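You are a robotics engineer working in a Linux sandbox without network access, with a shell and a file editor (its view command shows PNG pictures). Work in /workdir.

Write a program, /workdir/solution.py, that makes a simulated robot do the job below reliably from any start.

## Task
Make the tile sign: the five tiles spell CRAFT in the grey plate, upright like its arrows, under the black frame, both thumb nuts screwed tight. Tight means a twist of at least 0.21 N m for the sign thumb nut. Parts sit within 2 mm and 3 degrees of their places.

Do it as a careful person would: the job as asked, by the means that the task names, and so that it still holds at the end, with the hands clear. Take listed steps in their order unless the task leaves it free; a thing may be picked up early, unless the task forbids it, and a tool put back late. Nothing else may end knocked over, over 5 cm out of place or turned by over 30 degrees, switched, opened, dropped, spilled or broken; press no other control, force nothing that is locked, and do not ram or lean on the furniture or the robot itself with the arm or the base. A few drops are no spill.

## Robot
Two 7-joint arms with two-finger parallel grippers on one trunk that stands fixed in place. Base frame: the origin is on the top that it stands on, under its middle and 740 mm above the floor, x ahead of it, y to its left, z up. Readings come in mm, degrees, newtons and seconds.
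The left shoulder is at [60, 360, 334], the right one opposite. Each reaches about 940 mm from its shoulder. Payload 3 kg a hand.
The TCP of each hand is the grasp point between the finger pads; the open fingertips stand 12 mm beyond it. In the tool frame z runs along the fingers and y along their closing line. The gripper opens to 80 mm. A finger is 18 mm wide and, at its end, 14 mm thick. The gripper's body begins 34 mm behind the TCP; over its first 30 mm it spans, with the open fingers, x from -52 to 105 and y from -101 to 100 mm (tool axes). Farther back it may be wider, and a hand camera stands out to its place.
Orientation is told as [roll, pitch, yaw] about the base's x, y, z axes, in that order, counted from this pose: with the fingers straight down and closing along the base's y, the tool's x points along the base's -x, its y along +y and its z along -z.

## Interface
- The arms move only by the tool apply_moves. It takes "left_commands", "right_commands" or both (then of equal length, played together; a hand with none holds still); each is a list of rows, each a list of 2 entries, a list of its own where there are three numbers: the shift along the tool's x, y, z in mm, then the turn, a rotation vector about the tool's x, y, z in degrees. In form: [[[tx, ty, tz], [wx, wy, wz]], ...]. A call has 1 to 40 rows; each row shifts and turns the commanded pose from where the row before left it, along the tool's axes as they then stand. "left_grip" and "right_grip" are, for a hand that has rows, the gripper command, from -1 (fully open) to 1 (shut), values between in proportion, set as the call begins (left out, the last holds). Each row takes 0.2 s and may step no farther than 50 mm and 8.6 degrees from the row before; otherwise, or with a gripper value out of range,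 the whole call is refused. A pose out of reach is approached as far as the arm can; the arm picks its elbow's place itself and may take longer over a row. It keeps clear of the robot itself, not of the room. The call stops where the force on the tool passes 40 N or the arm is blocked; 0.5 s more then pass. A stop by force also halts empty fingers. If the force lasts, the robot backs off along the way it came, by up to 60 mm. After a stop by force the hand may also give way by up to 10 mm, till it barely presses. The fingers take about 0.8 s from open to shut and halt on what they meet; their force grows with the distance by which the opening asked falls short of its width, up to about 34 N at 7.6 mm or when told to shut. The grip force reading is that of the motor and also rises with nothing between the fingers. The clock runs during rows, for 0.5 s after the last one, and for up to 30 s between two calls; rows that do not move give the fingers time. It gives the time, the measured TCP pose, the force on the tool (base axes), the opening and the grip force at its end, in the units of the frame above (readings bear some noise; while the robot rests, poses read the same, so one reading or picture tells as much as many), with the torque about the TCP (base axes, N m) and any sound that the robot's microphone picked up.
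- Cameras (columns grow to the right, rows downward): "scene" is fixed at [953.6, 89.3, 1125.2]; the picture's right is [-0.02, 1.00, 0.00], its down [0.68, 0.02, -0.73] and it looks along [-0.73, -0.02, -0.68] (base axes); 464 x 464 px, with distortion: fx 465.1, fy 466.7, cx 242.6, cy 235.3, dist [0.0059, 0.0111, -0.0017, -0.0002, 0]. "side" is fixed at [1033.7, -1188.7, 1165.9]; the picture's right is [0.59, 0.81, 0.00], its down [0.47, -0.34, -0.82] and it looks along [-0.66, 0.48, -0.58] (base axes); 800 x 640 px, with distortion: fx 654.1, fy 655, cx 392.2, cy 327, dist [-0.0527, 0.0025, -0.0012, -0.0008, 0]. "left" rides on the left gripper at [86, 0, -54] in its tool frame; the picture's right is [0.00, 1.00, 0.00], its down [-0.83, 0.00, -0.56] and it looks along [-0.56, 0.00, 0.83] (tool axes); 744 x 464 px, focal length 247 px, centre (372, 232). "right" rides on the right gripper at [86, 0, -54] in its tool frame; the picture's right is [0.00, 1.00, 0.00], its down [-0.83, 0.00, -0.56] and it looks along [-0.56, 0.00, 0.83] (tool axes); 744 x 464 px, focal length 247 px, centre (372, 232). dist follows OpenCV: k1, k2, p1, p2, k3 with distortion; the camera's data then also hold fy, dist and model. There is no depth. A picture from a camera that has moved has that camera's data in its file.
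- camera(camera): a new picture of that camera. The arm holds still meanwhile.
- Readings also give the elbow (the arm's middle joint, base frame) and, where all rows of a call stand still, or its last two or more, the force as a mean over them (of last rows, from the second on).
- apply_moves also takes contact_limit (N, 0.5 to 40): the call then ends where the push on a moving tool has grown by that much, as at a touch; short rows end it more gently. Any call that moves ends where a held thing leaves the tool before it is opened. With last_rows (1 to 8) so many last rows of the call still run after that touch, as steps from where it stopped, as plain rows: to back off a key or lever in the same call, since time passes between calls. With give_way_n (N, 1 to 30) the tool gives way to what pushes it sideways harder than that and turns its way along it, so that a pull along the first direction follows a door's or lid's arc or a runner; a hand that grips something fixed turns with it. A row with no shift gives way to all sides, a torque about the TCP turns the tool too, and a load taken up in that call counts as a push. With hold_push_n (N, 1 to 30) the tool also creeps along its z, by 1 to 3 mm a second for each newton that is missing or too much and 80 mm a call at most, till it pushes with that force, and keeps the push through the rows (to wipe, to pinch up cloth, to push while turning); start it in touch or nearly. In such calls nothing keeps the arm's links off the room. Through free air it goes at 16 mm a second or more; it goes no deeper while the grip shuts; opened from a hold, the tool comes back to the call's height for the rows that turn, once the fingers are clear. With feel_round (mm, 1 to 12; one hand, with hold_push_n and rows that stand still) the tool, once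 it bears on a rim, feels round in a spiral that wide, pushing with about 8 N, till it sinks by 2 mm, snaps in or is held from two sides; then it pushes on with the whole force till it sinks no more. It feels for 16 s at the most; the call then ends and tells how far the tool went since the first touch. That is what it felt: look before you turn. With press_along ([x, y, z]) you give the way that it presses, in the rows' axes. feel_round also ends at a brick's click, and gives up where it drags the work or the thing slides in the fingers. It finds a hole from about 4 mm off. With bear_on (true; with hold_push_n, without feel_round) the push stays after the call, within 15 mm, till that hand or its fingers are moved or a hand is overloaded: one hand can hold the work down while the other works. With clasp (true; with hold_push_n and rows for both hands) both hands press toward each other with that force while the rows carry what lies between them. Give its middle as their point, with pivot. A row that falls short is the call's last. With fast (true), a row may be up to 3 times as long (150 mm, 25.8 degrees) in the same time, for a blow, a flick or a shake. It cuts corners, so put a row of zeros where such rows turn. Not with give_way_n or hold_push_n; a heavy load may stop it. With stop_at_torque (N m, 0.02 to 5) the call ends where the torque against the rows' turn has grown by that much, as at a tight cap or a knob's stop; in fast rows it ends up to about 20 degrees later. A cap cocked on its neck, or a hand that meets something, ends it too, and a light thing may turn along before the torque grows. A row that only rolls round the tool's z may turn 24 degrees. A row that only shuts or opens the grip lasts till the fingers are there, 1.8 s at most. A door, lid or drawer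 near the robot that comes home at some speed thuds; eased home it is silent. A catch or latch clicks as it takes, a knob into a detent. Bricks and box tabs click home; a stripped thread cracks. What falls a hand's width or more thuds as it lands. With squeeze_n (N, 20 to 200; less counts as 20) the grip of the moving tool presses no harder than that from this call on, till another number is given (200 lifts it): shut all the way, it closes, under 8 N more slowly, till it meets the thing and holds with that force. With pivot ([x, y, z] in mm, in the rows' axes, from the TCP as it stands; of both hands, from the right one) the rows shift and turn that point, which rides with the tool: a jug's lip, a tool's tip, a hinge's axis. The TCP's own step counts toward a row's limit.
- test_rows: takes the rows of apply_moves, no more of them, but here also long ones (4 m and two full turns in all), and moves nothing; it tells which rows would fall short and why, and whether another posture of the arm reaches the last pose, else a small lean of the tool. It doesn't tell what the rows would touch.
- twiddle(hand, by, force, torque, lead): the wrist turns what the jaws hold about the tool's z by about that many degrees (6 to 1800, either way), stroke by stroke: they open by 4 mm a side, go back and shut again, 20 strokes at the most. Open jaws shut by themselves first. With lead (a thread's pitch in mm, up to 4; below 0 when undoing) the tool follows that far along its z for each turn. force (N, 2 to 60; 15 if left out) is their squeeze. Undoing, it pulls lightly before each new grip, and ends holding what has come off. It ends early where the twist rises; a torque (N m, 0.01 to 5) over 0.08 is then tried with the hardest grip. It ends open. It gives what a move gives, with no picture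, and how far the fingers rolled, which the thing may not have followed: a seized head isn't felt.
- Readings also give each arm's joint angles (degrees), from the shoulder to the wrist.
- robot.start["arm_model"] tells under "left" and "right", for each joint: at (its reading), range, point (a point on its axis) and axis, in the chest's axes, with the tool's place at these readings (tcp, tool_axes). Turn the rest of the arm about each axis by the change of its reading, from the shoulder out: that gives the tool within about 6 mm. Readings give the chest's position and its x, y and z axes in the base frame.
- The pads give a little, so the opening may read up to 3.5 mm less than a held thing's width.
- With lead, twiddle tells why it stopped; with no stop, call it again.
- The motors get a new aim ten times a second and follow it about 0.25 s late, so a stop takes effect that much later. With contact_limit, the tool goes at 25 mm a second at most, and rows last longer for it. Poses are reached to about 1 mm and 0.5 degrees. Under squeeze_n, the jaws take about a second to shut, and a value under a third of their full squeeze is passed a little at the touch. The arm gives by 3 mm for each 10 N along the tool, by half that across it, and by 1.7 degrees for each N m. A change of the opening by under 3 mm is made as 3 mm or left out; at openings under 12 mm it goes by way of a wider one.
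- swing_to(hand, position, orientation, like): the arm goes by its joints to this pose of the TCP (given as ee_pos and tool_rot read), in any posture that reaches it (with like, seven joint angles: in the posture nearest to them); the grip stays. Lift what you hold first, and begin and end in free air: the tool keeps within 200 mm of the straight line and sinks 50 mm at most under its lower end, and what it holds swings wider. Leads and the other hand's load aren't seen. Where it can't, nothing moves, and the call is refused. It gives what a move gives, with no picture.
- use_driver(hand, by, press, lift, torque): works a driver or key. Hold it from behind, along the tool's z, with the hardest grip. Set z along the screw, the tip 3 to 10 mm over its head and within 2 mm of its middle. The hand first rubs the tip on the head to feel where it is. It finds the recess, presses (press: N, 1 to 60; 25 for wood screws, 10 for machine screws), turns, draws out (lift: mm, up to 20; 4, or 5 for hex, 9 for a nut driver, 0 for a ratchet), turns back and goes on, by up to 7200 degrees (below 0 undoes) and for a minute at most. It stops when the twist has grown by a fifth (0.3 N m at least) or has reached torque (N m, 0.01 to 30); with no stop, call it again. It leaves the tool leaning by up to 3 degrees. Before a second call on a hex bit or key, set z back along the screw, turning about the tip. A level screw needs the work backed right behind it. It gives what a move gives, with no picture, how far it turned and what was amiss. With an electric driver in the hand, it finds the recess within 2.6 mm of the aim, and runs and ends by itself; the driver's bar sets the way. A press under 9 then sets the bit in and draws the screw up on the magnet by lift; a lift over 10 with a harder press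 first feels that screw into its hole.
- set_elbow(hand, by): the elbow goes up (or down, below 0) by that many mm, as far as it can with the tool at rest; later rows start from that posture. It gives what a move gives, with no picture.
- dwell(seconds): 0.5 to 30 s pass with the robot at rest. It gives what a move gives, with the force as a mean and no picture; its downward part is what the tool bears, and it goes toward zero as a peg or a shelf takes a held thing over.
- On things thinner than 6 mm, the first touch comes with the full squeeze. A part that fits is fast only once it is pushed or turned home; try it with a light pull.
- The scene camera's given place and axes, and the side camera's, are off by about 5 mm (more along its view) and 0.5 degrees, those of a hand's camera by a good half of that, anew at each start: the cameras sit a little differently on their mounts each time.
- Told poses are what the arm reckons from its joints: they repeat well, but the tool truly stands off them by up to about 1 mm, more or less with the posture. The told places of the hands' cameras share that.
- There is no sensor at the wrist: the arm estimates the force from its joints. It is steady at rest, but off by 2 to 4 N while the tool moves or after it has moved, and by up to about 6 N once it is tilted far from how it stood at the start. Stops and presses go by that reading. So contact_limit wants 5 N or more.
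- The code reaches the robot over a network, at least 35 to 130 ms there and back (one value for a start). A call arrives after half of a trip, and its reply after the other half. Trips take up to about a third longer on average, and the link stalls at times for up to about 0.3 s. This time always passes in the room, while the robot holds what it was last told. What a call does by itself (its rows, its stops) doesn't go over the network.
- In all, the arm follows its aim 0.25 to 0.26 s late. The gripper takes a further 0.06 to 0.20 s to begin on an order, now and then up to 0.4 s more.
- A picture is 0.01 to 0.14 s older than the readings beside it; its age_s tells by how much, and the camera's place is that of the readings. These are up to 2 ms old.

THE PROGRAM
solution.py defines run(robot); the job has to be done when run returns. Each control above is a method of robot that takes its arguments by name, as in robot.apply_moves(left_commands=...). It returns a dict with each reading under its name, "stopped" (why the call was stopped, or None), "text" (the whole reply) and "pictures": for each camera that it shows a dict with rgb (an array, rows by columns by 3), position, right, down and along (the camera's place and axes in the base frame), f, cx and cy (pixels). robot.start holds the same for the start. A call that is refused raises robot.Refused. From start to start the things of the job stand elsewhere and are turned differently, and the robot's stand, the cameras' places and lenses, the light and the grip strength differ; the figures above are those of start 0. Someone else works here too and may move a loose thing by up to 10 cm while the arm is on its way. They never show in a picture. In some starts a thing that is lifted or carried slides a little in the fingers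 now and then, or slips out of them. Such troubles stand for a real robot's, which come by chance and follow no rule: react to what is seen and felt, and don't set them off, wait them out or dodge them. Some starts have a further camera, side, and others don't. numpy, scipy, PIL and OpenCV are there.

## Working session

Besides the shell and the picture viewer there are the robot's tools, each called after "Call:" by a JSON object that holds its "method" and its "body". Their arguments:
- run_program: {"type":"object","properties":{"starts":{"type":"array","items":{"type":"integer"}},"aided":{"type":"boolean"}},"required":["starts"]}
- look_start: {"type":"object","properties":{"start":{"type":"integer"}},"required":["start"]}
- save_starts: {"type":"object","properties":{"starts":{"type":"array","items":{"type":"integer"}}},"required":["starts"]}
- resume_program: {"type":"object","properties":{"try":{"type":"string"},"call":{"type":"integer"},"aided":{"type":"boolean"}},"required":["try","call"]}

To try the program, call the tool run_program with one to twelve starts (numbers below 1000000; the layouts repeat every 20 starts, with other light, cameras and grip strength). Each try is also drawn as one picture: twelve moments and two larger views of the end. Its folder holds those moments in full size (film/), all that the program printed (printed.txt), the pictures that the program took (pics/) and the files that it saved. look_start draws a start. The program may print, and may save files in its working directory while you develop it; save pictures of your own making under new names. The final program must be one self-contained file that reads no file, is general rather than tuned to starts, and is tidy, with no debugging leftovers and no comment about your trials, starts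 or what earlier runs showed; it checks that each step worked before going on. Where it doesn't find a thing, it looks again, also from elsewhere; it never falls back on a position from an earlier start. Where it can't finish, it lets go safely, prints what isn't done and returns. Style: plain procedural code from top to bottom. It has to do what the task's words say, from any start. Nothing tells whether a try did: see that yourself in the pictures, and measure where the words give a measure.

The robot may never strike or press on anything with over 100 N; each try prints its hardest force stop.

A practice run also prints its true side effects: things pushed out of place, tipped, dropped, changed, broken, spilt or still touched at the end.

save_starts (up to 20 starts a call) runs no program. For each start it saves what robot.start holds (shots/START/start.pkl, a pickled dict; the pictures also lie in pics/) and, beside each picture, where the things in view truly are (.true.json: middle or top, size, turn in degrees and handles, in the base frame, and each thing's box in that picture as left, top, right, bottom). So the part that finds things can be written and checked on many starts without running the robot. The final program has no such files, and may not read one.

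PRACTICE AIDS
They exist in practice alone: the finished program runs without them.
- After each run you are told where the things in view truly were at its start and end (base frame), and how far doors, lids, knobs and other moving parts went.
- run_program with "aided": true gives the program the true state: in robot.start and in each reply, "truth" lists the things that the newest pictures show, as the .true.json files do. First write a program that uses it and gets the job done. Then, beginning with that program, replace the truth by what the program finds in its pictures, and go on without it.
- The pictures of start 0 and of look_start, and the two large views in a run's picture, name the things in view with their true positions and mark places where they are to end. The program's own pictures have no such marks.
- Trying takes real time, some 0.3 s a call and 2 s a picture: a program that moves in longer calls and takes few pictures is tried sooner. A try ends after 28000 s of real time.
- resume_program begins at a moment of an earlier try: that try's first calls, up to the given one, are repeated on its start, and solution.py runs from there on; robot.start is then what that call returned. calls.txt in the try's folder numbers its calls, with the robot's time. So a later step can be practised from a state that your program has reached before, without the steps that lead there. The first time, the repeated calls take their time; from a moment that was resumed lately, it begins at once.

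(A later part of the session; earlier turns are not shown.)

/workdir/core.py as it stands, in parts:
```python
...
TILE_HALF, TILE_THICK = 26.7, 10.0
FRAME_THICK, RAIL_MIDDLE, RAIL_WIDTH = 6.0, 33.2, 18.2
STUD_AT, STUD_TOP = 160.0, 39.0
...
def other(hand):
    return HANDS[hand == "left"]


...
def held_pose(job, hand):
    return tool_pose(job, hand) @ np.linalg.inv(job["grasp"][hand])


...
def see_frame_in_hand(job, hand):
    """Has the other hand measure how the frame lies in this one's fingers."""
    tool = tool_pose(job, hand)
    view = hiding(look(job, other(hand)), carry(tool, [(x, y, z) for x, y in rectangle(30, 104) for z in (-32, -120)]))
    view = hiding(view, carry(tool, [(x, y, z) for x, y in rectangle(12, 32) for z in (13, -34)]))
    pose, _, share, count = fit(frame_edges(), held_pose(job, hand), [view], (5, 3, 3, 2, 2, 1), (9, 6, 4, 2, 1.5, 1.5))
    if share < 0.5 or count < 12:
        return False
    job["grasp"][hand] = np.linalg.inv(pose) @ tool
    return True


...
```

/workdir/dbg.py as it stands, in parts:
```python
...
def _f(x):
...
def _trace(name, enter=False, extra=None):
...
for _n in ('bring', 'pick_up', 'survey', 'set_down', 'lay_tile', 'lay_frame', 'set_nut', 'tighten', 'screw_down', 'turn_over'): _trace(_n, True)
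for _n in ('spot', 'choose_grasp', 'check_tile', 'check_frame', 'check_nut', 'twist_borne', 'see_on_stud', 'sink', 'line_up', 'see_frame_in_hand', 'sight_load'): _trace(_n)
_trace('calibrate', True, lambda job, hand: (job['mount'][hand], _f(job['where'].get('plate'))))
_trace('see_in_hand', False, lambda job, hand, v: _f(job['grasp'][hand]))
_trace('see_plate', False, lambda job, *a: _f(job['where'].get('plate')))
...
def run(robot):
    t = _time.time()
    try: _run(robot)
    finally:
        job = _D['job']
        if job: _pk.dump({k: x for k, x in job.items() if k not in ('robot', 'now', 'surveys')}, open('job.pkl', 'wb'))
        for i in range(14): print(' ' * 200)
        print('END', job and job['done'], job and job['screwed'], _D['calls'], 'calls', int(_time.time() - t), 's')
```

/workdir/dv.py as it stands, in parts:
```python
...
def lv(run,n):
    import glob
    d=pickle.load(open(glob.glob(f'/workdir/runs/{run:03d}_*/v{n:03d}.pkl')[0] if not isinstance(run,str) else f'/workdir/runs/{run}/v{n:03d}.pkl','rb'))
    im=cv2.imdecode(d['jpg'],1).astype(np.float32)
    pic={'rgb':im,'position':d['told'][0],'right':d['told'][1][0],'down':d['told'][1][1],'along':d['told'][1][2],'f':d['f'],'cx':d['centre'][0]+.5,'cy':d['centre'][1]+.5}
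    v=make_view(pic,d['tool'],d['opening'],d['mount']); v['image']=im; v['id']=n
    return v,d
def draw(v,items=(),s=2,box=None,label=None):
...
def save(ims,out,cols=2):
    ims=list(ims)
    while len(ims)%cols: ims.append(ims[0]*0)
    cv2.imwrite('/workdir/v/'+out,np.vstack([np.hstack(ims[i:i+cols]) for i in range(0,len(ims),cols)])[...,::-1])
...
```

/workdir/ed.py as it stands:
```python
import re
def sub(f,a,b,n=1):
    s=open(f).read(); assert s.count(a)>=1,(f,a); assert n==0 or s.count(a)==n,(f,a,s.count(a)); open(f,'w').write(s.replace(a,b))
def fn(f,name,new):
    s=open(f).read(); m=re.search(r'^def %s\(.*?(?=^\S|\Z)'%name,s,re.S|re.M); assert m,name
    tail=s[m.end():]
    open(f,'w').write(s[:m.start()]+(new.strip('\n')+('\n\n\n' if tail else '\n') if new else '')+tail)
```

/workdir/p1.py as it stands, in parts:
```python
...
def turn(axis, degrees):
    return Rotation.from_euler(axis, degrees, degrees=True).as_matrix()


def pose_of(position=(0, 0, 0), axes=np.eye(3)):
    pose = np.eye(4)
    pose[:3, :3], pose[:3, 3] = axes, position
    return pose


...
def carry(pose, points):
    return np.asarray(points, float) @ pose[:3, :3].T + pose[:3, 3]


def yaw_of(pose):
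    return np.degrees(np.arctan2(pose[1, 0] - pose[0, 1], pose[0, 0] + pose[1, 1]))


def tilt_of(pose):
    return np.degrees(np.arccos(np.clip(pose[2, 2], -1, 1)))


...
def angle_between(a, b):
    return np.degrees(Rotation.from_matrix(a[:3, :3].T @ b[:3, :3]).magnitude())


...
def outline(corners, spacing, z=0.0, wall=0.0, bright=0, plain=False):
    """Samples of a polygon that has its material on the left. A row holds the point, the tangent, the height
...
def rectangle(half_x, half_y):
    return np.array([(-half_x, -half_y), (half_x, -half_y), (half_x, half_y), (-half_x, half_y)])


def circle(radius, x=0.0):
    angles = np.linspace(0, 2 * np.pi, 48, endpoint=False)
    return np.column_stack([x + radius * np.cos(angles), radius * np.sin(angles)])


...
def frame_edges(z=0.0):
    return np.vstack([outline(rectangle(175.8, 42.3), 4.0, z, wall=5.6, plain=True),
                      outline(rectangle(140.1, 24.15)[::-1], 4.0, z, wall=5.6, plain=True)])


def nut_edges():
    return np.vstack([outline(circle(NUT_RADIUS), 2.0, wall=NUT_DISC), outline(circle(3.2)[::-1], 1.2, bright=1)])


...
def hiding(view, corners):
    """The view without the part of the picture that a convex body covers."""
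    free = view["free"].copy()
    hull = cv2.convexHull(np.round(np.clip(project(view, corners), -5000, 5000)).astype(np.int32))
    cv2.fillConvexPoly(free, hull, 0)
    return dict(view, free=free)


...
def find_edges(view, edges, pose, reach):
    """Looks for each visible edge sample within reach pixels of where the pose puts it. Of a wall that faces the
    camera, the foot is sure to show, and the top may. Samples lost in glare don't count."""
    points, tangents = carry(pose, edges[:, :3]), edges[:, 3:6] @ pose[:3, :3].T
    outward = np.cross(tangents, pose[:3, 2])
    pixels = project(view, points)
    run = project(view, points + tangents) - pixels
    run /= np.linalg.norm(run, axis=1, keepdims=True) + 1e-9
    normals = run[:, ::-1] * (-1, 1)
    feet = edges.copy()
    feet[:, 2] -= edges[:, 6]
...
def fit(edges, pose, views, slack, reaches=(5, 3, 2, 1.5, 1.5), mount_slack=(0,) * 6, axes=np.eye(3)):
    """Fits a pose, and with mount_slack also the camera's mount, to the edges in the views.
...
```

```bash
cd /workdir && cat > t45.py <<'E'
from dv import *
ims=[]
for r,ns in (('028_start9',(218,248)),('028_start18',(215,245)),('026_start1',(193,196)),('028_start0',(279,282)),('028_start4',(183,186)),('020_start8',(19,22))):
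  for n in ns:
    v,d=lv(r,n); job=d['job']; hand=other(d['hand'])
    tool=job['aim'][hand]
    exp=tool@np.linalg.inv(job['grasp'][hand])
    v=hiding(v, carry(tool, [(x, y, z) for x, y in rectangle(30, 104) for z in (-32, -120)]))
    v=hiding(v, carry(tool, [(x, y, z) for x, y in rectangle(12, 32) for z in (13, -34)]))
    f=fit(frame_edges(), exp, [v], (3, 2, 3, 1, 2, 0.7), (9, 6, 4, 2, 1.5, 1.5),axes=exp[:3,:3])
    rows,hits,normals,found,sure,off=find_edges(v,frame_edges(),f[0],2)
    out=[]
    for nm,sel in (('endtop',(np.abs(rows[:,0])>175)&(rows[:,2]==0)),('endfoot',(np.abs(rows[:,0])>175)&(rows[:,2]<0)),('win',(np.abs(np.abs(rows[:,0])-140.1)<.01)),
        ('o+',np.abs(rows[:,1]-42.3)<.01),('i+',np.abs(rows[:,1]-24.15)<.01),('i-',np.abs(rows[:,1]+24.15)<.01),('o-',np.abs(rows[:,1]+42.3)<.01)):
        s=sel&found
        if s.sum(): out.append('%s %+.2f(%+.1f,%d)'%(nm,np.median(off[s]),np.median(rows[s,7]),s.sum()))
    end=carry(f[0],[(160,0,0),(-160,0,0)]); end=end[np.argmin(np.linalg.norm(end-v['tool'][:3,3],axis=1))]
    print(r,n,'z mid %.1f end %.1f exp %.1f'%(f[0][2,3],end[2],exp[2,3]),*out)
    if n in (218,215): ims.append(draw(v,[(frame_edges(),f[0])],5,(295,290,455,425)))
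save(ims,'a.png',2)
E
python3 t45.py
```

```text
028_start9 218 z mid 65.6 end 65.6 exp 63.6 endtop +0.51(+0.4,21) endfoot -0.82(-0.9,21) win -0.62(-0.9,12) o+ -1.24(+0.2,35) i+ -0.67(-0.6,31) i- -0.98(-0.6,25) o- -0.89(-0.8,32)
028_start9 248 z mid 66.0 end 65.3 exp 64.6 endtop +0.42(+0.3,21) endfoot -0.84(-0.9,21) win -0.67(-0.9,12) o+ -0.85(+0.3,34) i+ -0.79(-0.5,31) i- -0.91(-0.6,25) o- -0.96(-0.8,32)
028_start18 215 z mid 65.5 end 64.1 exp 63.7 endtop +0.60(+0.3,20) endfoot -1.05(-0.8,21) win -0.73(-0.9,12) o+ -0.82(-0.6,35) i+ -1.22(-0.5,29) i- -0.99(-0.6,25) o- -0.73(-0.6,30)
028_start18 245 z mid 65.9 end 65.8 exp 64.3 endtop +0.73(+0.4,20) endfoot -1.19(-0.8,21) win -0.52(-0.8,12) o+ -0.85(-0.6,35) i+ -0.93(-0.5,28) i- -1.21(-0.6,25) o- -0.89(-0.6,32)
026_start1 193 z mid 62.6 end 64.7 exp 64.4 endtop +0.11(+0.7,21) endfoot -0.16(-0.9,21) win -0.29(-0.9,12) o+ +0.02(-0.2,23) i+ -0.12(-0.7,33) i- -0.69(-0.7,27) o- -0.22(-0.9,34)
026_start1 196 z mid 51.4 end 51.5 exp 51.8 endtop +0.12(+0.7,21) endfoot +0.43(-0.8,21) win -0.16(-0.9,12) o+ +0.03(-0.1,43) i+ -1.07(+0.2,41) i- -0.67(-0.6,27) o- -0.08(-0.8,35)
028_start0 279 z mid 63.6 end 64.5 exp 64.4 endtop +0.14(+0.7,21) endfoot -0.24(-0.9,16) win -0.30(-0.6,7) o+ +0.15(+0.3,44) i+ -0.13(-0.4,52) i- -0.14(-0.9,27) o- -0.17(-0.9,35)
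028_start0 282 z mid 51.4 end 52.5 exp 51.9 endtop +0.07(+0.7,21) endfoot -0.10(-0.8,21) win -0.16(-0.7,12) o+ -0.11(-0.6,55) i+ -1.21(+0.2,48) i- -0.08(-0.7,27) o- -0.11(-0.9,35)
028_start4 183 z mid 65.1 end 64.2 exp 64.4 endtop -0.02(+0.7,21) endfoot +0.04(-0.7,21) win +1.57(-0.9,9) o+ +0.01(-0.4,27) i+ +0.01(-0.7,37) i- -0.03(-0.9,26) o- -0.01(-0.9,38)
028_start4 186 z mid 52.1 end 52.2 exp 52.0 endtop -0.20(+0.8,21) endfoot +0.33(-0.9,21) win +0.11(-0.5,12) o+ +0.14(-0.5,27) i+ +0.27(-0.8,35) i- +0.11(-0.9,26) o- +0.01(-0.9,38)
020_start8 19 z mid 58.5 end 57.5 exp 58.5 endtop +1.12(+0.3,18) endfoot -0.32(-0.8,19) win -0.32(-0.8,8) i- -0.08(+0.5,23) o- -0.17(-0.7,28)
020_start8 22 z mid 58.9 end 59.4 exp 58.5 endtop -0.52(-0.3,20) endfoot -0.27(-0.6,20) win -0.97(-0.8,12) o+ -0.76(-0.8,39) i+ -1.36(-0.5,32) i- -0.81(-0.8,29) o- -0.71(-0.7,30)
```

View /workdir/v/a.png

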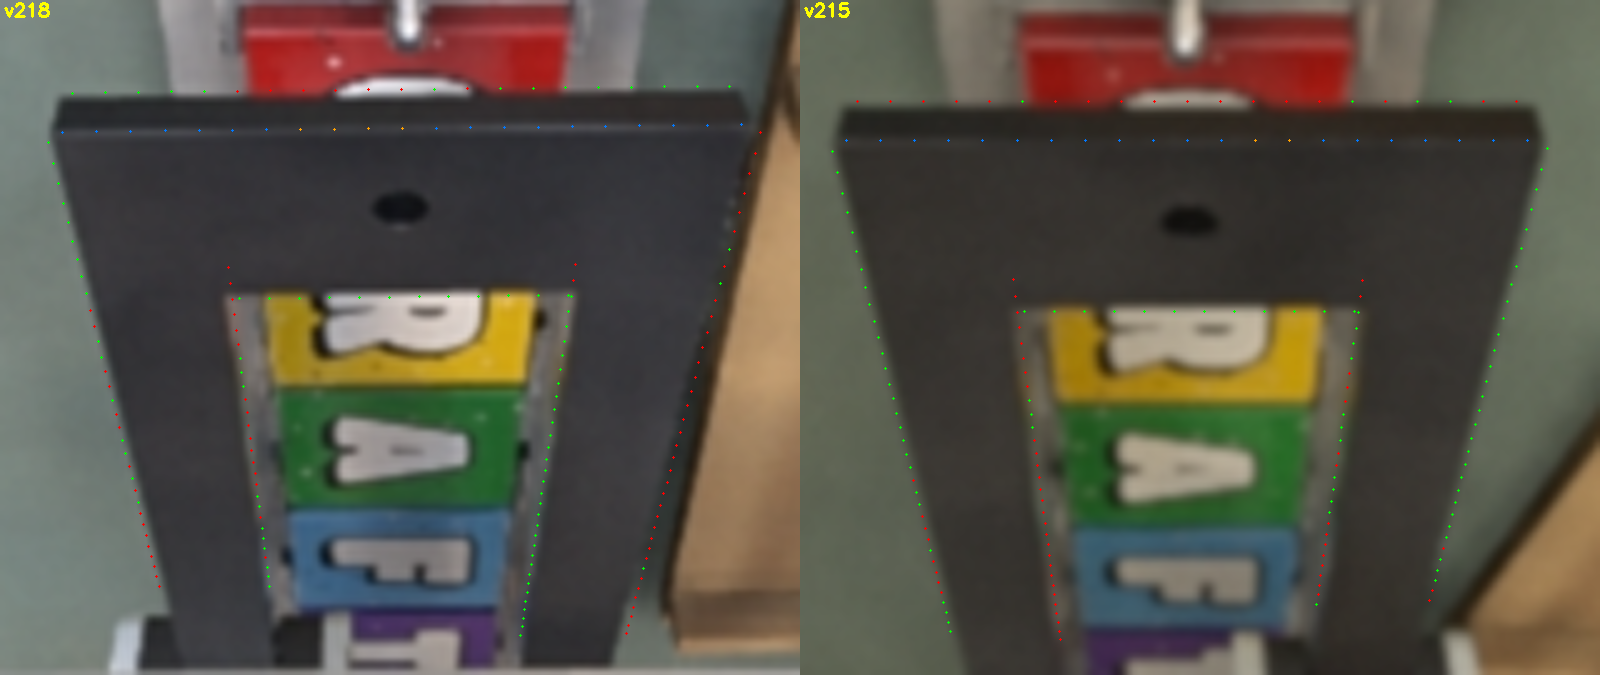

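```bash
cd /workdir && cat > t44.py <<'E'
from dv import *
ims=[]
E0=frame_edges()
E1=E0[np.abs(np.abs(E0[:,1])-24.15)>0.01]
holes=np.vstack([outline(circle(3.4,x)[::-1],1.0,bright=1) for x in (-160,160)])
for r,ns in (('028_start9',(218,248,278,308)),('028_start18',(215,245,275,305)),('026_start1',(193,196,200)),('028_start0',(279,282,292)),('028_start4',(183,186,194)),('020_start8',(22,))):
  for n in ns:
    try: v,d=lv(r,n)
    except: continue
    job=d['job']; hand=other(d['hand'])
    if job['held'][hand]!='frame': continue
    tool=job['aim'][hand]
    exp=tool@np.linalg.inv(job['grasp'][hand])
    v=hiding(v, carry(tool, [(x, y, z) for x, y in rectangle(30, 104) for z in (-32, -120)]))
    v=hiding(v, carry(tool, [(x, y, z) for x, y in rectangle(12, 32) for z in (13, -34)]))
    T={x['name']:np.array(x['centre']) for x in d['truth']}
    true=T['sign frame']-T['sign plate']*(1,1,0)+(0,0,3)
    s=np.sign(v['tool'][1,3]-exp[1,3])
    out=[]
    for ed,sl in ((E1,(3,2,3,1,2,.7)),(E1,(3,2,0.15,.1,2,.7)),(np.vstack([E1,holes]),(3,2,3,.1,2,.7))):
        f=fit(ed, exp, [v], sl, (9, 6, 4, 2, 1.5, 1.5),axes=exp[:3,:3])
        e=f[0][:3,3]-job['where']['plate'][:3,3]*(1,1,0)-true
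        out.append('| %.2f %3d x%+.1f toward%+.1f z%+.1f t%.1f yaw%+.2f'%(f[2],f[3],e[0],e[1]*s,e[2],tilt_of(f[0]),yaw_of(f[0])-yaw_of(exp)))
    e=exp[:3,3]-job['where']['plate'][:3,3]*(1,1,0)-true
    print(r[4:],n,'open x%+.1f toward%+.1f z%+.1f'%(e[0],e[1]*s,e[2]),*out)
E
python3 t44.py
```

```text
start9 218 open x-1.0 toward+1.0 z-0.4 | 0.64  21 x-4.0 toward+4.6 z+9.8 t2.2 yaw+1.08 | 0.59  32 x+0.2 toward+4.4 z-0.4 t1.2 yaw-0.36 | 0.56  26 x-2.2 toward+5.2 z+5.5 t0.6 yaw+0.36
start9 248 open x-2.0 toward-0.0 z+0.6 | 0.73  24 x-4.6 toward+1.1 z+8.1 t2.1 yaw+0.86 | 0.57  32 x-0.7 toward+3.7 z+0.6 t0.8 yaw-0.54 | 0.45  20 x-4.9 toward+3.2 z+9.5 t2.3 yaw+0.86
start9 278 open x-2.0 toward+1.0 z-0.3 | 0.76  25 x-5.3 toward+4.0 z+8.1 t1.7 yaw+1.12 | 0.62  33 x-0.8 toward+6.3 z-0.3 t1.6 yaw-0.45 | 0.52  26 x-3.4 toward+6.9 z+5.7 t0.3 yaw+0.37
start9 308 open x-2.0 toward+1.0 z-0.2 | 0.64  21 x-5.2 toward+5.1 z+10.3 t2.6 yaw+0.92 | 0.61  32 x-0.8 toward+4.7 z-0.2 t1.0 yaw-0.60 | 0.51  34 x-2.7 toward+5.9 z+4.6 t0.4 yaw-0.01
start18 215 open x-1.0 toward+1.0 z-0.3 | 0.97  33 x-0.4 toward+1.2 z+0.3 t0.3 yaw+0.01 | 0.97  33 x-0.5 toward+1.0 z-0.3 t0.0 yaw-0.02 | 0.97  44 x-0.5 toward+1.0 z+0.1 t0.2 yaw+0.00
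start18 245 open x-0.0 toward+0.0 z+0.3 | 1.00  33 x-0.2 toward-0.0 z+0.7 t0.3 yaw-0.30 | 0.97  32 x-0.2 toward-0.5 z+0.3 t0.2 yaw-0.32 | 0.98  43 x-0.2 toward-0.4 z+0.4 t0.2 yaw-0.31
start18 275 open x+0.0 toward+1.0 z-0.5 | 0.99  33 x+0.5 toward+0.9 z+0.8 t0.3 yaw+0.12 | 0.97  33 x+0.3 toward+0.6 z-0.5 t0.2 yaw-0.00 | 0.97  43 x+0.6 toward+0.8 z+0.7 t0.2 yaw+0.13
start18 305 open x+0.0 toward+1.0 z-1.0 | 0.99  33 x+0.4 toward+1.2 z+0.6 t0.3 yaw+0.00 | 0.99  33 x+0.3 toward+0.5 z-1.0 t0.2 yaw-0.05 | 0.99  44 x+0.4 toward+0.8 z+0.3 t0.2 yaw+0.01
start1 193 open x+0.0 toward+1.0 z+0.4 | 0.75  33 x+0.2 toward+1.3 z-1.4 t0.8 yaw+0.08 | 0.76  33 x+0.3 toward+0.2 z+0.4 t0.1 yaw+0.15 | 0.80  44 x+0.1 toward+0.8 z-1.3 t0.6 yaw+0.02
start1 196 open x+0.0 toward+1.0 z-1.2 | 0.73  24 x-0.1 toward+1.2 z-1.7 t0.1 yaw-0.05 | 0.73  24 x-0.0 toward+1.0 z-1.2 t0.1 yaw-0.02 | 0.80  35 x-0.1 toward+1.1 z-1.6 t0.1 yaw-0.06
start1 200 open x+0.0 toward+1.0 z-1.2 | 0.89  30 x-0.1 toward+1.0 z-1.5 t0.3 yaw+0.00 | 0.89  30 x-0.0 toward+0.8 z-1.2 t0.1 yaw+0.03 | 0.73  32 x-0.1 toward+1.0 z-1.6 t0.2 yaw-0.00
start0 279 open x+0.0 toward+1.0 z-0.6 | 0.55  18 x-0.5 toward+0.9 z-1.5 t0.4 yaw+0.05 | 0.55  18 x-0.1 toward+0.9 z-0.7 t0.1 yaw+0.20 | 0.55  24 x-0.4 toward+0.8 z-1.2 t0.2 yaw+0.10
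start0 282 open x+0.0 toward+1.0 z-0.1 | 0.99  33 x-0.2 toward+1.0 z-0.8 t0.4 yaw-0.12 | 0.99  33 x+0.1 toward+0.9 z-0.1 t0.2 yaw-0.01 | 0.91  40 x-0.2 toward+0.9 z-0.8 t0.4 yaw-0.12
start0 292 open x-0.2 toward+1.0 z-0.1 | 0.76  25 x-0.1 toward+1.3 z-0.8 t0.4 yaw-0.09 | 0.82  27 x+0.1 toward+1.2 z-0.1 t0.1 yaw+0.01 | 0.64  28 x-0.1 toward+1.3 z-0.8 t0.3 yaw-0.08
start4 183 open x-1.0 toward+2.0 z-0.6 | 0.70  21 x-0.4 toward+1.2 z+0.1 t0.4 yaw+0.12 | 0.70  21 x-0.8 toward+1.2 z-0.6 t0.2 yaw+0.24 | 0.71  29 x-0.4 toward+1.2 z+0.3 t0.4 yaw+0.11
start4 186 open x+0.0 toward+1.0 z+0.0 | 0.88  29 x-0.5 toward+0.9 z+0.2 t0.2 yaw+0.18 | 0.88  29 x-0.6 toward+0.7 z+0.0 t0.1 yaw+0.19 | 0.77  34 x-0.6 toward+0.9 z+0.0 t0.2 yaw+0.26
start4 194 open x+0.0 toward+1.1 z+1.0 | 0.94  31 x-0.6 toward+1.5 z+0.9 t0.2 yaw+0.11 | 0.94  31 x-0.5 toward+1.5 z+1.0 t0.1 yaw+0.07 | 0.86  38 x-0.4 toward+1.4 z+1.2 t0.0 yaw+0.03
start8 22 open x-2.0 toward+0.0 z+0.5 | 0.94  31 x-0.1 toward-0.1 z+0.3 t0.8 yaw+0.50 | 0.85  28 x+0.2 toward-0.2 z+0.5 t0.0 yaw+0.51 | 0.93  41 x+0.1 toward-0.3 z+0.1 t0.1 yaw+0.47
```

```bash
cd /workdir && cat > t44.py <<'E'
from dv import *
import time
ims=[]
E0=frame_edges()
E2=E0.copy(); s=np.abs(np.abs(E0[:,1])-24.15)<0.01; E2[s,2]=-2.8; E2[s,6]=0
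E1=E0[~s]
holes=np.vstack([outline(circle(3.4,x)[::-1],1.0,bright=1) for x in (-160,160)])
rng=np.random.default_rng(0)
def multi(ed,exp,v,sl):
    fits=[fit(ed,exp@pose_of((0,0,-drop),turn('y',tip)),[v],sl,(4,2.5,1.5,1.5),axes=exp[:3,:3]) for drop in (0,3,6) for tip in (0,-1.5,1.5,-3,3)]
    return max(fits,key=lambda f:f[2]-0.01*np.linalg.norm(f[0][:3,3]-exp[:3,3])-0.02*angle_between(f[0],exp))
for r,ns in (('028_start9',(218,248,278,308)),('028_start18',(215,245,275,305)),('026_start1',(193,196,200)),('028_start0',(279,282,292)),('028_start4',(183,186,194)),('020_start8',(22,))):
  for n in ns:
    try: v,d=lv(r,n)
    except: continue
    job=d['job']; hand=other(d['hand'])
    if job['held'][hand]!='frame': continue
    tool=job['aim'][hand]
    exp=tool@np.linalg.inv(job['grasp'][hand])
    v=hiding(v, carry(tool, [(x, y, z) for x, y in rectangle(30, 104) for z in (-32, -120)]))
    v=hiding(v, carry(tool, [(x, y, z) for x, y in rectangle(12, 32) for z in (13, -34)]))
    T={x['name']:np.array(x['centre']) for x in d['truth']}
    true=T['sign frame']-T['sign plate']*(1,1,0)+(0,0,3)
    s=np.sign(v['tool'][1,3]-exp[1,3])
    out=[]
    for ed,sl,st in ((E2,(2,1,0.3,.1,1,.5),exp),(np.vstack([E2,holes]),(2,1,0.3,.1,1,.5),exp),(E2,(2,1,0.3,.1,1,.5),exp@pose_of((1.5,0,4),turn('y',1.2)))):
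        t=time.time();f=multi(ed,st,v,sl)
        e=f[0][:3,3]-job['where']['plate'][:3,3]*(1,1,0)-true
        out.append('| %.2f %3d x%+.1f toward%+.1f z%+.1f t%.1f yaw%+.2f'%(f[2],f[3],e[0],e[1]*s,e[2],tilt_of(f[0]),yaw_of(f[0])-yaw_of(exp)))
    e=exp[:3,3]-job['where']['plate'][:3,3]*(1,1,0)-true
    print(r[4:],n,'open x%+.1f toward%+.1f z%+.1f'%(e[0],e[1]*s,e[2]),*out,'%.1fs'%(time.time()-t))
E
python3 t44.py
```

```text
start9 218 open x-1.0 toward+1.0 z-0.4 | 0.93  33 x+0.2 toward+0.8 z-0.4 t0.3 yaw+0.09 | 0.94  44 x+0.2 toward+0.8 z-0.4 t0.3 yaw+0.07 | 0.93  33 x+0.2 toward+1.1 z-1.9 t0.9 yaw+0.05 0.1s
start9 248 open x-2.0 toward-0.0 z+0.6 | 0.91  32 x-0.6 toward+0.3 z+0.6 t0.1 yaw-0.15 | 0.92  43 x-0.6 toward+0.2 z+0.5 t0.1 yaw-0.15 | 0.90  33 x-0.7 toward-0.2 z+1.4 t0.5 yaw-0.07 0.1s
start9 278 open x-2.0 toward+1.0 z-0.3 | 0.82  32 x-0.9 toward+1.4 z-0.1 t0.2 yaw+0.25 | 0.83  43 x-0.9 toward+1.4 z-0.1 t0.2 yaw+0.25 | 0.82  32 x-1.0 toward+0.8 z+0.7 t0.2 yaw+0.35 0.1s
start9 308 open x-2.0 toward+1.0 z-0.2 | 0.88  33 x-0.8 toward+1.0 z-0.0 t0.1 yaw-0.09 | 0.89  44 x-0.8 toward+0.9 z-0.1 t0.0 yaw-0.12 | 0.88  32 x-0.9 toward+0.6 z+0.8 t0.5 yaw-0.03 0.1s
start18 215 open x-1.0 toward+1.0 z-0.3 | 0.94  33 x-0.7 toward+1.4 z-0.1 t0.0 yaw-0.08 | 0.95  44 x-0.6 toward+1.2 z-0.2 t0.0 yaw-0.06 | 0.93  33 x-0.5 toward+1.5 z+0.7 t0.3 yaw-0.03 0.1s
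start18 245 open x-0.0 toward+0.0 z+0.3 | 0.93  33 x-0.2 toward+0.2 z+0.5 t0.3 yaw-0.30 | 0.94  44 x-0.2 toward-0.0 z+0.5 t0.3 yaw-0.31 | 0.94  33 x-0.1 toward+0.2 z+1.2 t0.0 yaw-0.28 0.1s
start18 275 open x+0.0 toward+1.0 z-0.5 | 0.93  33 x+0.2 toward+0.9 z-0.2 t0.2 yaw-0.02 | 0.92  44 x+0.2 toward+0.9 z-0.3 t0.2 yaw-0.01 | 0.93  33 x+0.4 toward+1.0 z+0.6 t0.1 yaw+0.06 0.1s
start18 305 open x+0.0 toward+1.0 z-1.0 | 0.95  33 x+0.2 toward+1.2 z-0.6 t0.2 yaw-0.08 | 0.95  44 x+0.2 toward+1.2 z-0.7 t0.2 yaw-0.10 | 0.93  33 x+0.3 toward+1.5 z+0.2 t0.1 yaw-0.03 0.1s
start1 193 open x+0.0 toward+1.0 z+0.4 | 0.72  24 x+0.7 toward-7.2 z+0.1 t0.1 yaw+0.16 | 0.69  44 x+0.2 toward-1.2 z+0.2 t0.4 yaw-0.07 | 0.68  33 x+0.2 toward+0.4 z-1.6 t0.6 yaw+0.02 0.1s
start1 196 open x+0.0 toward+1.0 z-1.2 | 0.67  22 x-0.1 toward+0.5 z-1.3 t0.3 yaw-0.07 | 0.65  35 x-0.1 toward+0.8 z-1.3 t0.1 yaw-0.05 | 0.78  31 x+0.3 toward-5.5 z-0.2 t0.6 yaw+0.07 0.1s
start1 200 open x+0.0 toward+1.0 z-1.2 | 0.76  29 x-0.2 toward+0.6 z-1.3 t0.0 yaw-0.04 | 0.73  32 x-0.2 toward+0.5 z-1.3 t0.0 yaw-0.03 | 0.77  30 x-0.3 toward+0.4 z-0.3 t0.4 yaw-0.08 0.1s
start0 279 open x+0.0 toward+1.0 z-0.6 | 0.67  22 x-1.7 toward-3.6 z-3.6 t1.0 yaw-0.65 | 0.55  24 x-0.3 toward+0.3 z-0.8 t0.1 yaw+0.13 | 0.58  19 x-0.1 toward-0.4 z+0.1 t0.7 yaw+0.20 0.1s
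start0 282 open x+0.0 toward+1.0 z-0.1 | 0.83  33 x-0.0 toward+0.4 z-0.3 t0.0 yaw-0.02 | 0.82  40 x+0.0 toward+0.1 z-0.2 t0.2 yaw+0.01 | 0.83  33 x+0.3 toward+0.1 z+0.6 t0.5 yaw+0.11 0.1s
start0 292 open x-0.2 toward+1.0 z-0.1 | 0.79  30 x-0.2 toward+0.8 z-0.1 t0.1 yaw-0.07 | 0.73  32 x-0.1 toward+0.7 z-0.1 t0.1 yaw-0.06 | 0.80  28 x-0.4 toward+1.0 z+0.8 t0.3 yaw-0.19 0.1s
start4 183 open x-1.0 toward+2.0 z-0.6 | 0.70  21 x-1.1 toward+1.0 z-0.6 t0.2 yaw+0.29 | 0.71  29 x-1.2 toward+1.0 z-0.6 t0.2 yaw+0.31 | 0.72  22 x-0.0 toward-0.5 z+3.2 t0.1 yaw+0.01 0.1s
start4 186 open x+0.0 toward+1.0 z+0.0 | 0.92  32 x-1.1 toward+0.5 z+0.0 t0.0 yaw+0.30 | 0.89  39 x-1.1 toward+0.3 z+0.1 t0.1 yaw+0.28 | 0.87  32 x-0.8 toward-0.1 z+1.0 t0.6 yaw+0.06 0.1s
start4 194 open x+0.0 toward+1.1 z+1.0 | 0.78  31 x-1.0 toward+1.2 z+1.1 t0.1 yaw+0.19 | 0.79  38 x-1.0 toward+1.2 z+1.1 t0.1 yaw+0.19 | 0.77  31 x-0.7 toward+1.1 z+2.1 t0.4 yaw+0.05 0.1s
start8 22 open x-2.0 toward+0.0 z+0.5 | 0.91  30 x-0.3 toward+0.4 z+0.3 t0.2 yaw+0.30 | 0.93  41 x-0.3 toward+0.4 z+0.3 t0.2 yaw+0.31 | 0.91  30 x-0.0 toward+0.3 z+1.3 t0.2 yaw+0.41 0.1s
```

```bash
cd /workdir && cat > e3.py <<'E'
from ed import *
sub('p1.py','''def nut_edges():''','''def frame_edges_end_on():
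    """Seen from an end, the window's long walls may look dark or mirror the plate, so their middles stand for them."""
    edges = frame_edges()
    long_walls = np.abs(np.abs(edges[:, 1]) - WINDOW[1]) < 0.01
    edges[long_walls, 2], edges[long_walls, 6] = -FRAME_THICK / 2, 0
    return np.vstack([edges] + [outline(circle(3.4, end * STUD_AT)[::-1], 0.8, bright=1) for end in (-1, 1)])


def nut_edges():''')
sub('p1.py','rectangle(140.1, 24.15)[::-1]','rectangle(*WINDOW)[::-1]')
sub('p0.py','FRAME_THICK, RAIL_MIDDLE, RAIL_WIDTH = 6.0, 33.2, 18.2','FRAME_THICK, RAIL_MIDDLE, RAIL_WIDTH, WINDOW = 6.0, 33.2, 18.2, (140.1, 24.15)')
sub('p4.py','''    pose, _, share, count = fit(frame_edges(), held_pose(job, hand), [view], (5, 3, 3, 2, 2, 1), (9, 6, 4, 2, 1.5, 1.5))
    if share < 0.5''','''    expected, edges = held_pose(job, hand), frame_edges_end_on()
    fits = [fit(edges, expected @ pose_of((slide, 0, -drop), turn("y", tip)), [view], (2, 1, 0.3, 0.1, 1, 0.5),
                (4, 2.5, 1.5, 1.5), axes=expected[:3, :3])
            for slide in (0, -3, 3) for drop in (0, 3, 6) for tip in (0, -1.5, 1.5, -3, 3)]
    pose, _, share, count = max(fits, key=lambda result: result[2] - 0.02 * angle_between(result[0], expected)
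                                - 0.015 * np.linalg.norm(result[0][:3, 3] - expected[:3, 3]))
    if share < 0.5''')
sub('p1.py','''    camera, the foot is sure to show, and the top may. Samples lost in glare don't count."""''','''    camera, the foot is sure to show, and the top may. Samples lost in glare don't count. Each row is given the
    contrast found there, since blur moves an edge toward its darker side."""''')
sub('dbg.py',"_trace('see_in_hand'","_trace('see_frame_in_hand', False, lambda job, hand: _f(job['grasp'][hand]) + _f(held_pose(job, hand)) + str([(x['centre'], x['yaw'], x['tilt']) for x in job['now'].get('truth') or [] if x['name'] in ('sign frame', 'sign plate')]))\n_trace('see_in_hand'")
sub('dbg.py',"'line_up', 'see_frame_in_hand', ","'line_up', ")
sub('dbg.py',"for i in range(14): print(' ' * 200)","print(' ' * 3000)")
E
python3 e3.py; ./mk.sh; cat > t46.py <<'E'
from dv import *
import core
for r,ns in (('028_start9',(218,248,278,308)),('028_start18',(215,245,275,305)),('026_start1',(193,196,200)),('028_start0',(279,282,292)),('028_start4',(183,186,194)),('020_start8',(22,))):
  for n in ns:
    v,d=lv(r,n); job=d['job']; hand=other(d['hand'])
    core.look=lambda job,h:v; core.tool_pose=lambda job,h:job['aim'][h]
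    T={x['name']:np.array(x['centre']) for x in d['truth']}
    true=T['sign frame']-T['sign plate']*(1,1,0)+(0,0,3)
    exp=core.held_pose(job,hand); s=np.sign(v['tool'][1,3]-exp[1,3])
    ok=core.see_frame_in_hand(job,hand); p=core.held_pose(job,hand)
    e=p[:3,3]-job['where']['plate'][:3,3]*(1,1,0)-true
    print(r,n,ok,'x%+.1f toward%+.1f z%+.1f t%.1f yaw%+.2f'%(e[0],e[1]*s,e[2],tilt_of(p),yaw_of(p)-yaw_of(exp)))
E
python3 t46.py; ./lq 028_start0 150 | grep -v '^ *spot\|see_\|sink\|sight\|twist\|choose' | head -150
```

```text
028_start9 218 True x+0.1 toward+1.0 z-0.2 t0.2 yaw+0.10
028_start9 248 True x-0.6 toward+0.2 z+0.6 t0.1 yaw-0.13
028_start9 278 True x-1.0 toward+1.0 z-0.0 t0.1 yaw+0.30
028_start9 308 True x-0.8 toward+1.1 z-0.1 t0.0 yaw-0.13
028_start18 215 True x-0.6 toward+1.2 z-0.2 t0.0 yaw-0.06
028_start18 245 True x-0.2 toward+0.0 z+0.5 t0.3 yaw-0.31
028_start18 275 True x+0.2 toward+1.1 z-0.3 t0.3 yaw-0.03
028_start18 305 True x+0.1 toward+1.4 z-0.8 t0.3 yaw-0.12
026_start1 193 True x+0.2 toward-0.6 z+0.1 t0.2 yaw-0.05
026_start1 196 True x-0.0 toward+0.6 z-1.3 t0.2 yaw-0.04
026_start1 200 True x-0.1 toward+0.1 z-1.2 t0.2 yaw-0.01
028_start0 279 True x-0.3 toward+0.8 z-0.8 t0.1 yaw+0.14
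028_start0 282 True x-0.0 toward+0.7 z-0.3 t0.1 yaw-0.03
028_start0 292 True x-0.1 toward+0.5 z-0.1 t0.2 yaw-0.04
028_start4 183 True x-1.2 toward+1.1 z-0.6 t0.2 yaw+0.34
028_start4 186 True x-1.2 toward+0.3 z+0.1 t0.1 yaw+0.32
028_start4 194 True x-1.1 toward+1.3 z+1.1 t0.0 yaw+0.24
020_start8 22 True x-0.2 toward+0.3 z+0.4 t0.1 yaw+0.32
>survey  (plate frame C R A F T first nut second nut)
survey  = True 
>calibrate  left
calibrate  = True (array([-2.24,  2.71, -1.23,  0.06, -0.15,  0.07]), 'P[343.7 45.2 11.0|90.2 t0.0]')
>calibrate  right
calibrate  = True (array([ 0.23,  2.63,  4.81, -0.05, -0.23, -0.28]), 'P[344.0 44.7 11.0|90.2 t0.0]')
>bring  C  
 pick_up  = (right True) 
 lay_tile  = False 
 >set_down  right
   #46 98s r apply T[456.7 -71.3 20.8|-39.8 t2.6] w52.9 q [ 55  29 -15 135  30  20  52] F [-0.1, 0.0, 2.0] M-0.08 G33  STOP row 7 (right hand): touch 
 set_down  = None 
 pick_up  = (right True) 
 lay_tile  = True 
 check_tile  right C = True 
bring  = True 
>bring  R  
 pick_up  = (left True) 
 lay_tile  = True 
 check_tile  left R = True 
bring  = True 
>bring  A  
 pick_up  = (left True) 
   #115 173s l apply T[334.1 11.3 66.7|98.4 t0.4] w0.0 q [ -12   31   55  143  -57   30 -170] F [0.0, -1.0, -1.6] M-0.02 G21  STOP row 16 (left hand):
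 lay_tile  = False 
 pick_up  = (left False) 
 >set_down  left
   #135 196s l apply T[455.0 -30.7 14.3|-179.2 t0.1] w53.3 q [-107  -39  155  121   36   27 -159] F [0.2, 0.3, -1.3] M0.20 G34  STOP row 7 (left hand)
 set_down  = None 
 pick_up  = (left True) 
 lay_tile  = True 
 check_tile  left A = True 
bring  = True 
>bring  F  
 pick_up  = (right False) 
 >set_down  right
   #182 252s r apply T[455.2 215.8 14.0|174.2 t0.0] w53.3 q [ 29  59  33  86 -39  47 -98] F [0.9, -2.5, 4.2] M0.03 G34  STOP row 7 (right hand): touch
 set_down  = None 
 pick_up  = (left True) 
 lay_tile  = True 
 check_tile  left F = True 
bring  = True 
>bring  T  
 pick_up  = (left False) 
 >set_down  left
   #229 302s l apply T[404.8 -215.5 13.1|-165.6 t0.2] w53.3 q [  56   48    4   96   -5   36 -103] F [0.5, 1.1, 0.3] M0.26 G34  STOP row 7 (left hand)
 set_down  = None 
 pick_up  = (right True) 
 lay_tile  = True 
 check_tile  right T = True 
bring  = True 
>bring  frame  
 pick_up  = (right True) 
 lay_frame  = True 
 check_frame  right frame = True 
bring  = True 
>bring  first nut  
 pick_up  = (left True) 
   #313 395s l apply T[310.0 400.8 105.3|-150.0 t0.4] w0.0 q [  53   16  -74  155 -141  -25  -26] F [0.0, -0.5, -0.2] M0.16 G26  STOP row 4 (left hand
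 set_nut  = False 
 >survey  (first nut)
 survey  = True 
 pick_up  = None 
 pick_up  = (left True) 
   #366 REFUSED swing_to it found no way there; nothing moved
   #367 REFUSED swing_to it found no way there; nothing moved
   #369 REFUSED swing_to it found no way there; nothing moved
   #378 485s l apply T[344.4 -114.6 50.1|-149.5 t0.1] w28.6 q [ 55  29   4 126  -4  25 -87] F [-0.2, 0.1, 0.1] M0.25 G34  STOP row 5 (left hand): touc
 set_nut  = True 
 check_nut  left first nut = True 
bring  = True 
>tighten  first nut
 >screw_down  left T[344.3 -113.4 78.0|-104.0 t0.0]
 screw_down  = True 
tighten  = True 
>bring  second nut  
 pick_up  = (left True) 
   #448 614s l apply T[345.3 207.0 51.2|-30.3 t0.1] w29.0 q [ 42   8  -9 167  18   4 -15] F [0.4, -0.1, 1.2] M0.08 G34  STOP row 5 (left hand): touch 
 set_nut  = True 
 check_nut  left second nut = True 
bring  = True 
>tighten  second nut
 >screw_down  right T[344.2 207.1 78.0|108.4 t0.0]
 screw_down  = True 
tighten  = True 
The sign is made.
END ['C', 'R', 'A', 'F', 'T', 'frame', 'first nut', 'second nut'] {'first nut': -1, 'second nut': 1} 496 calls 805 s
```

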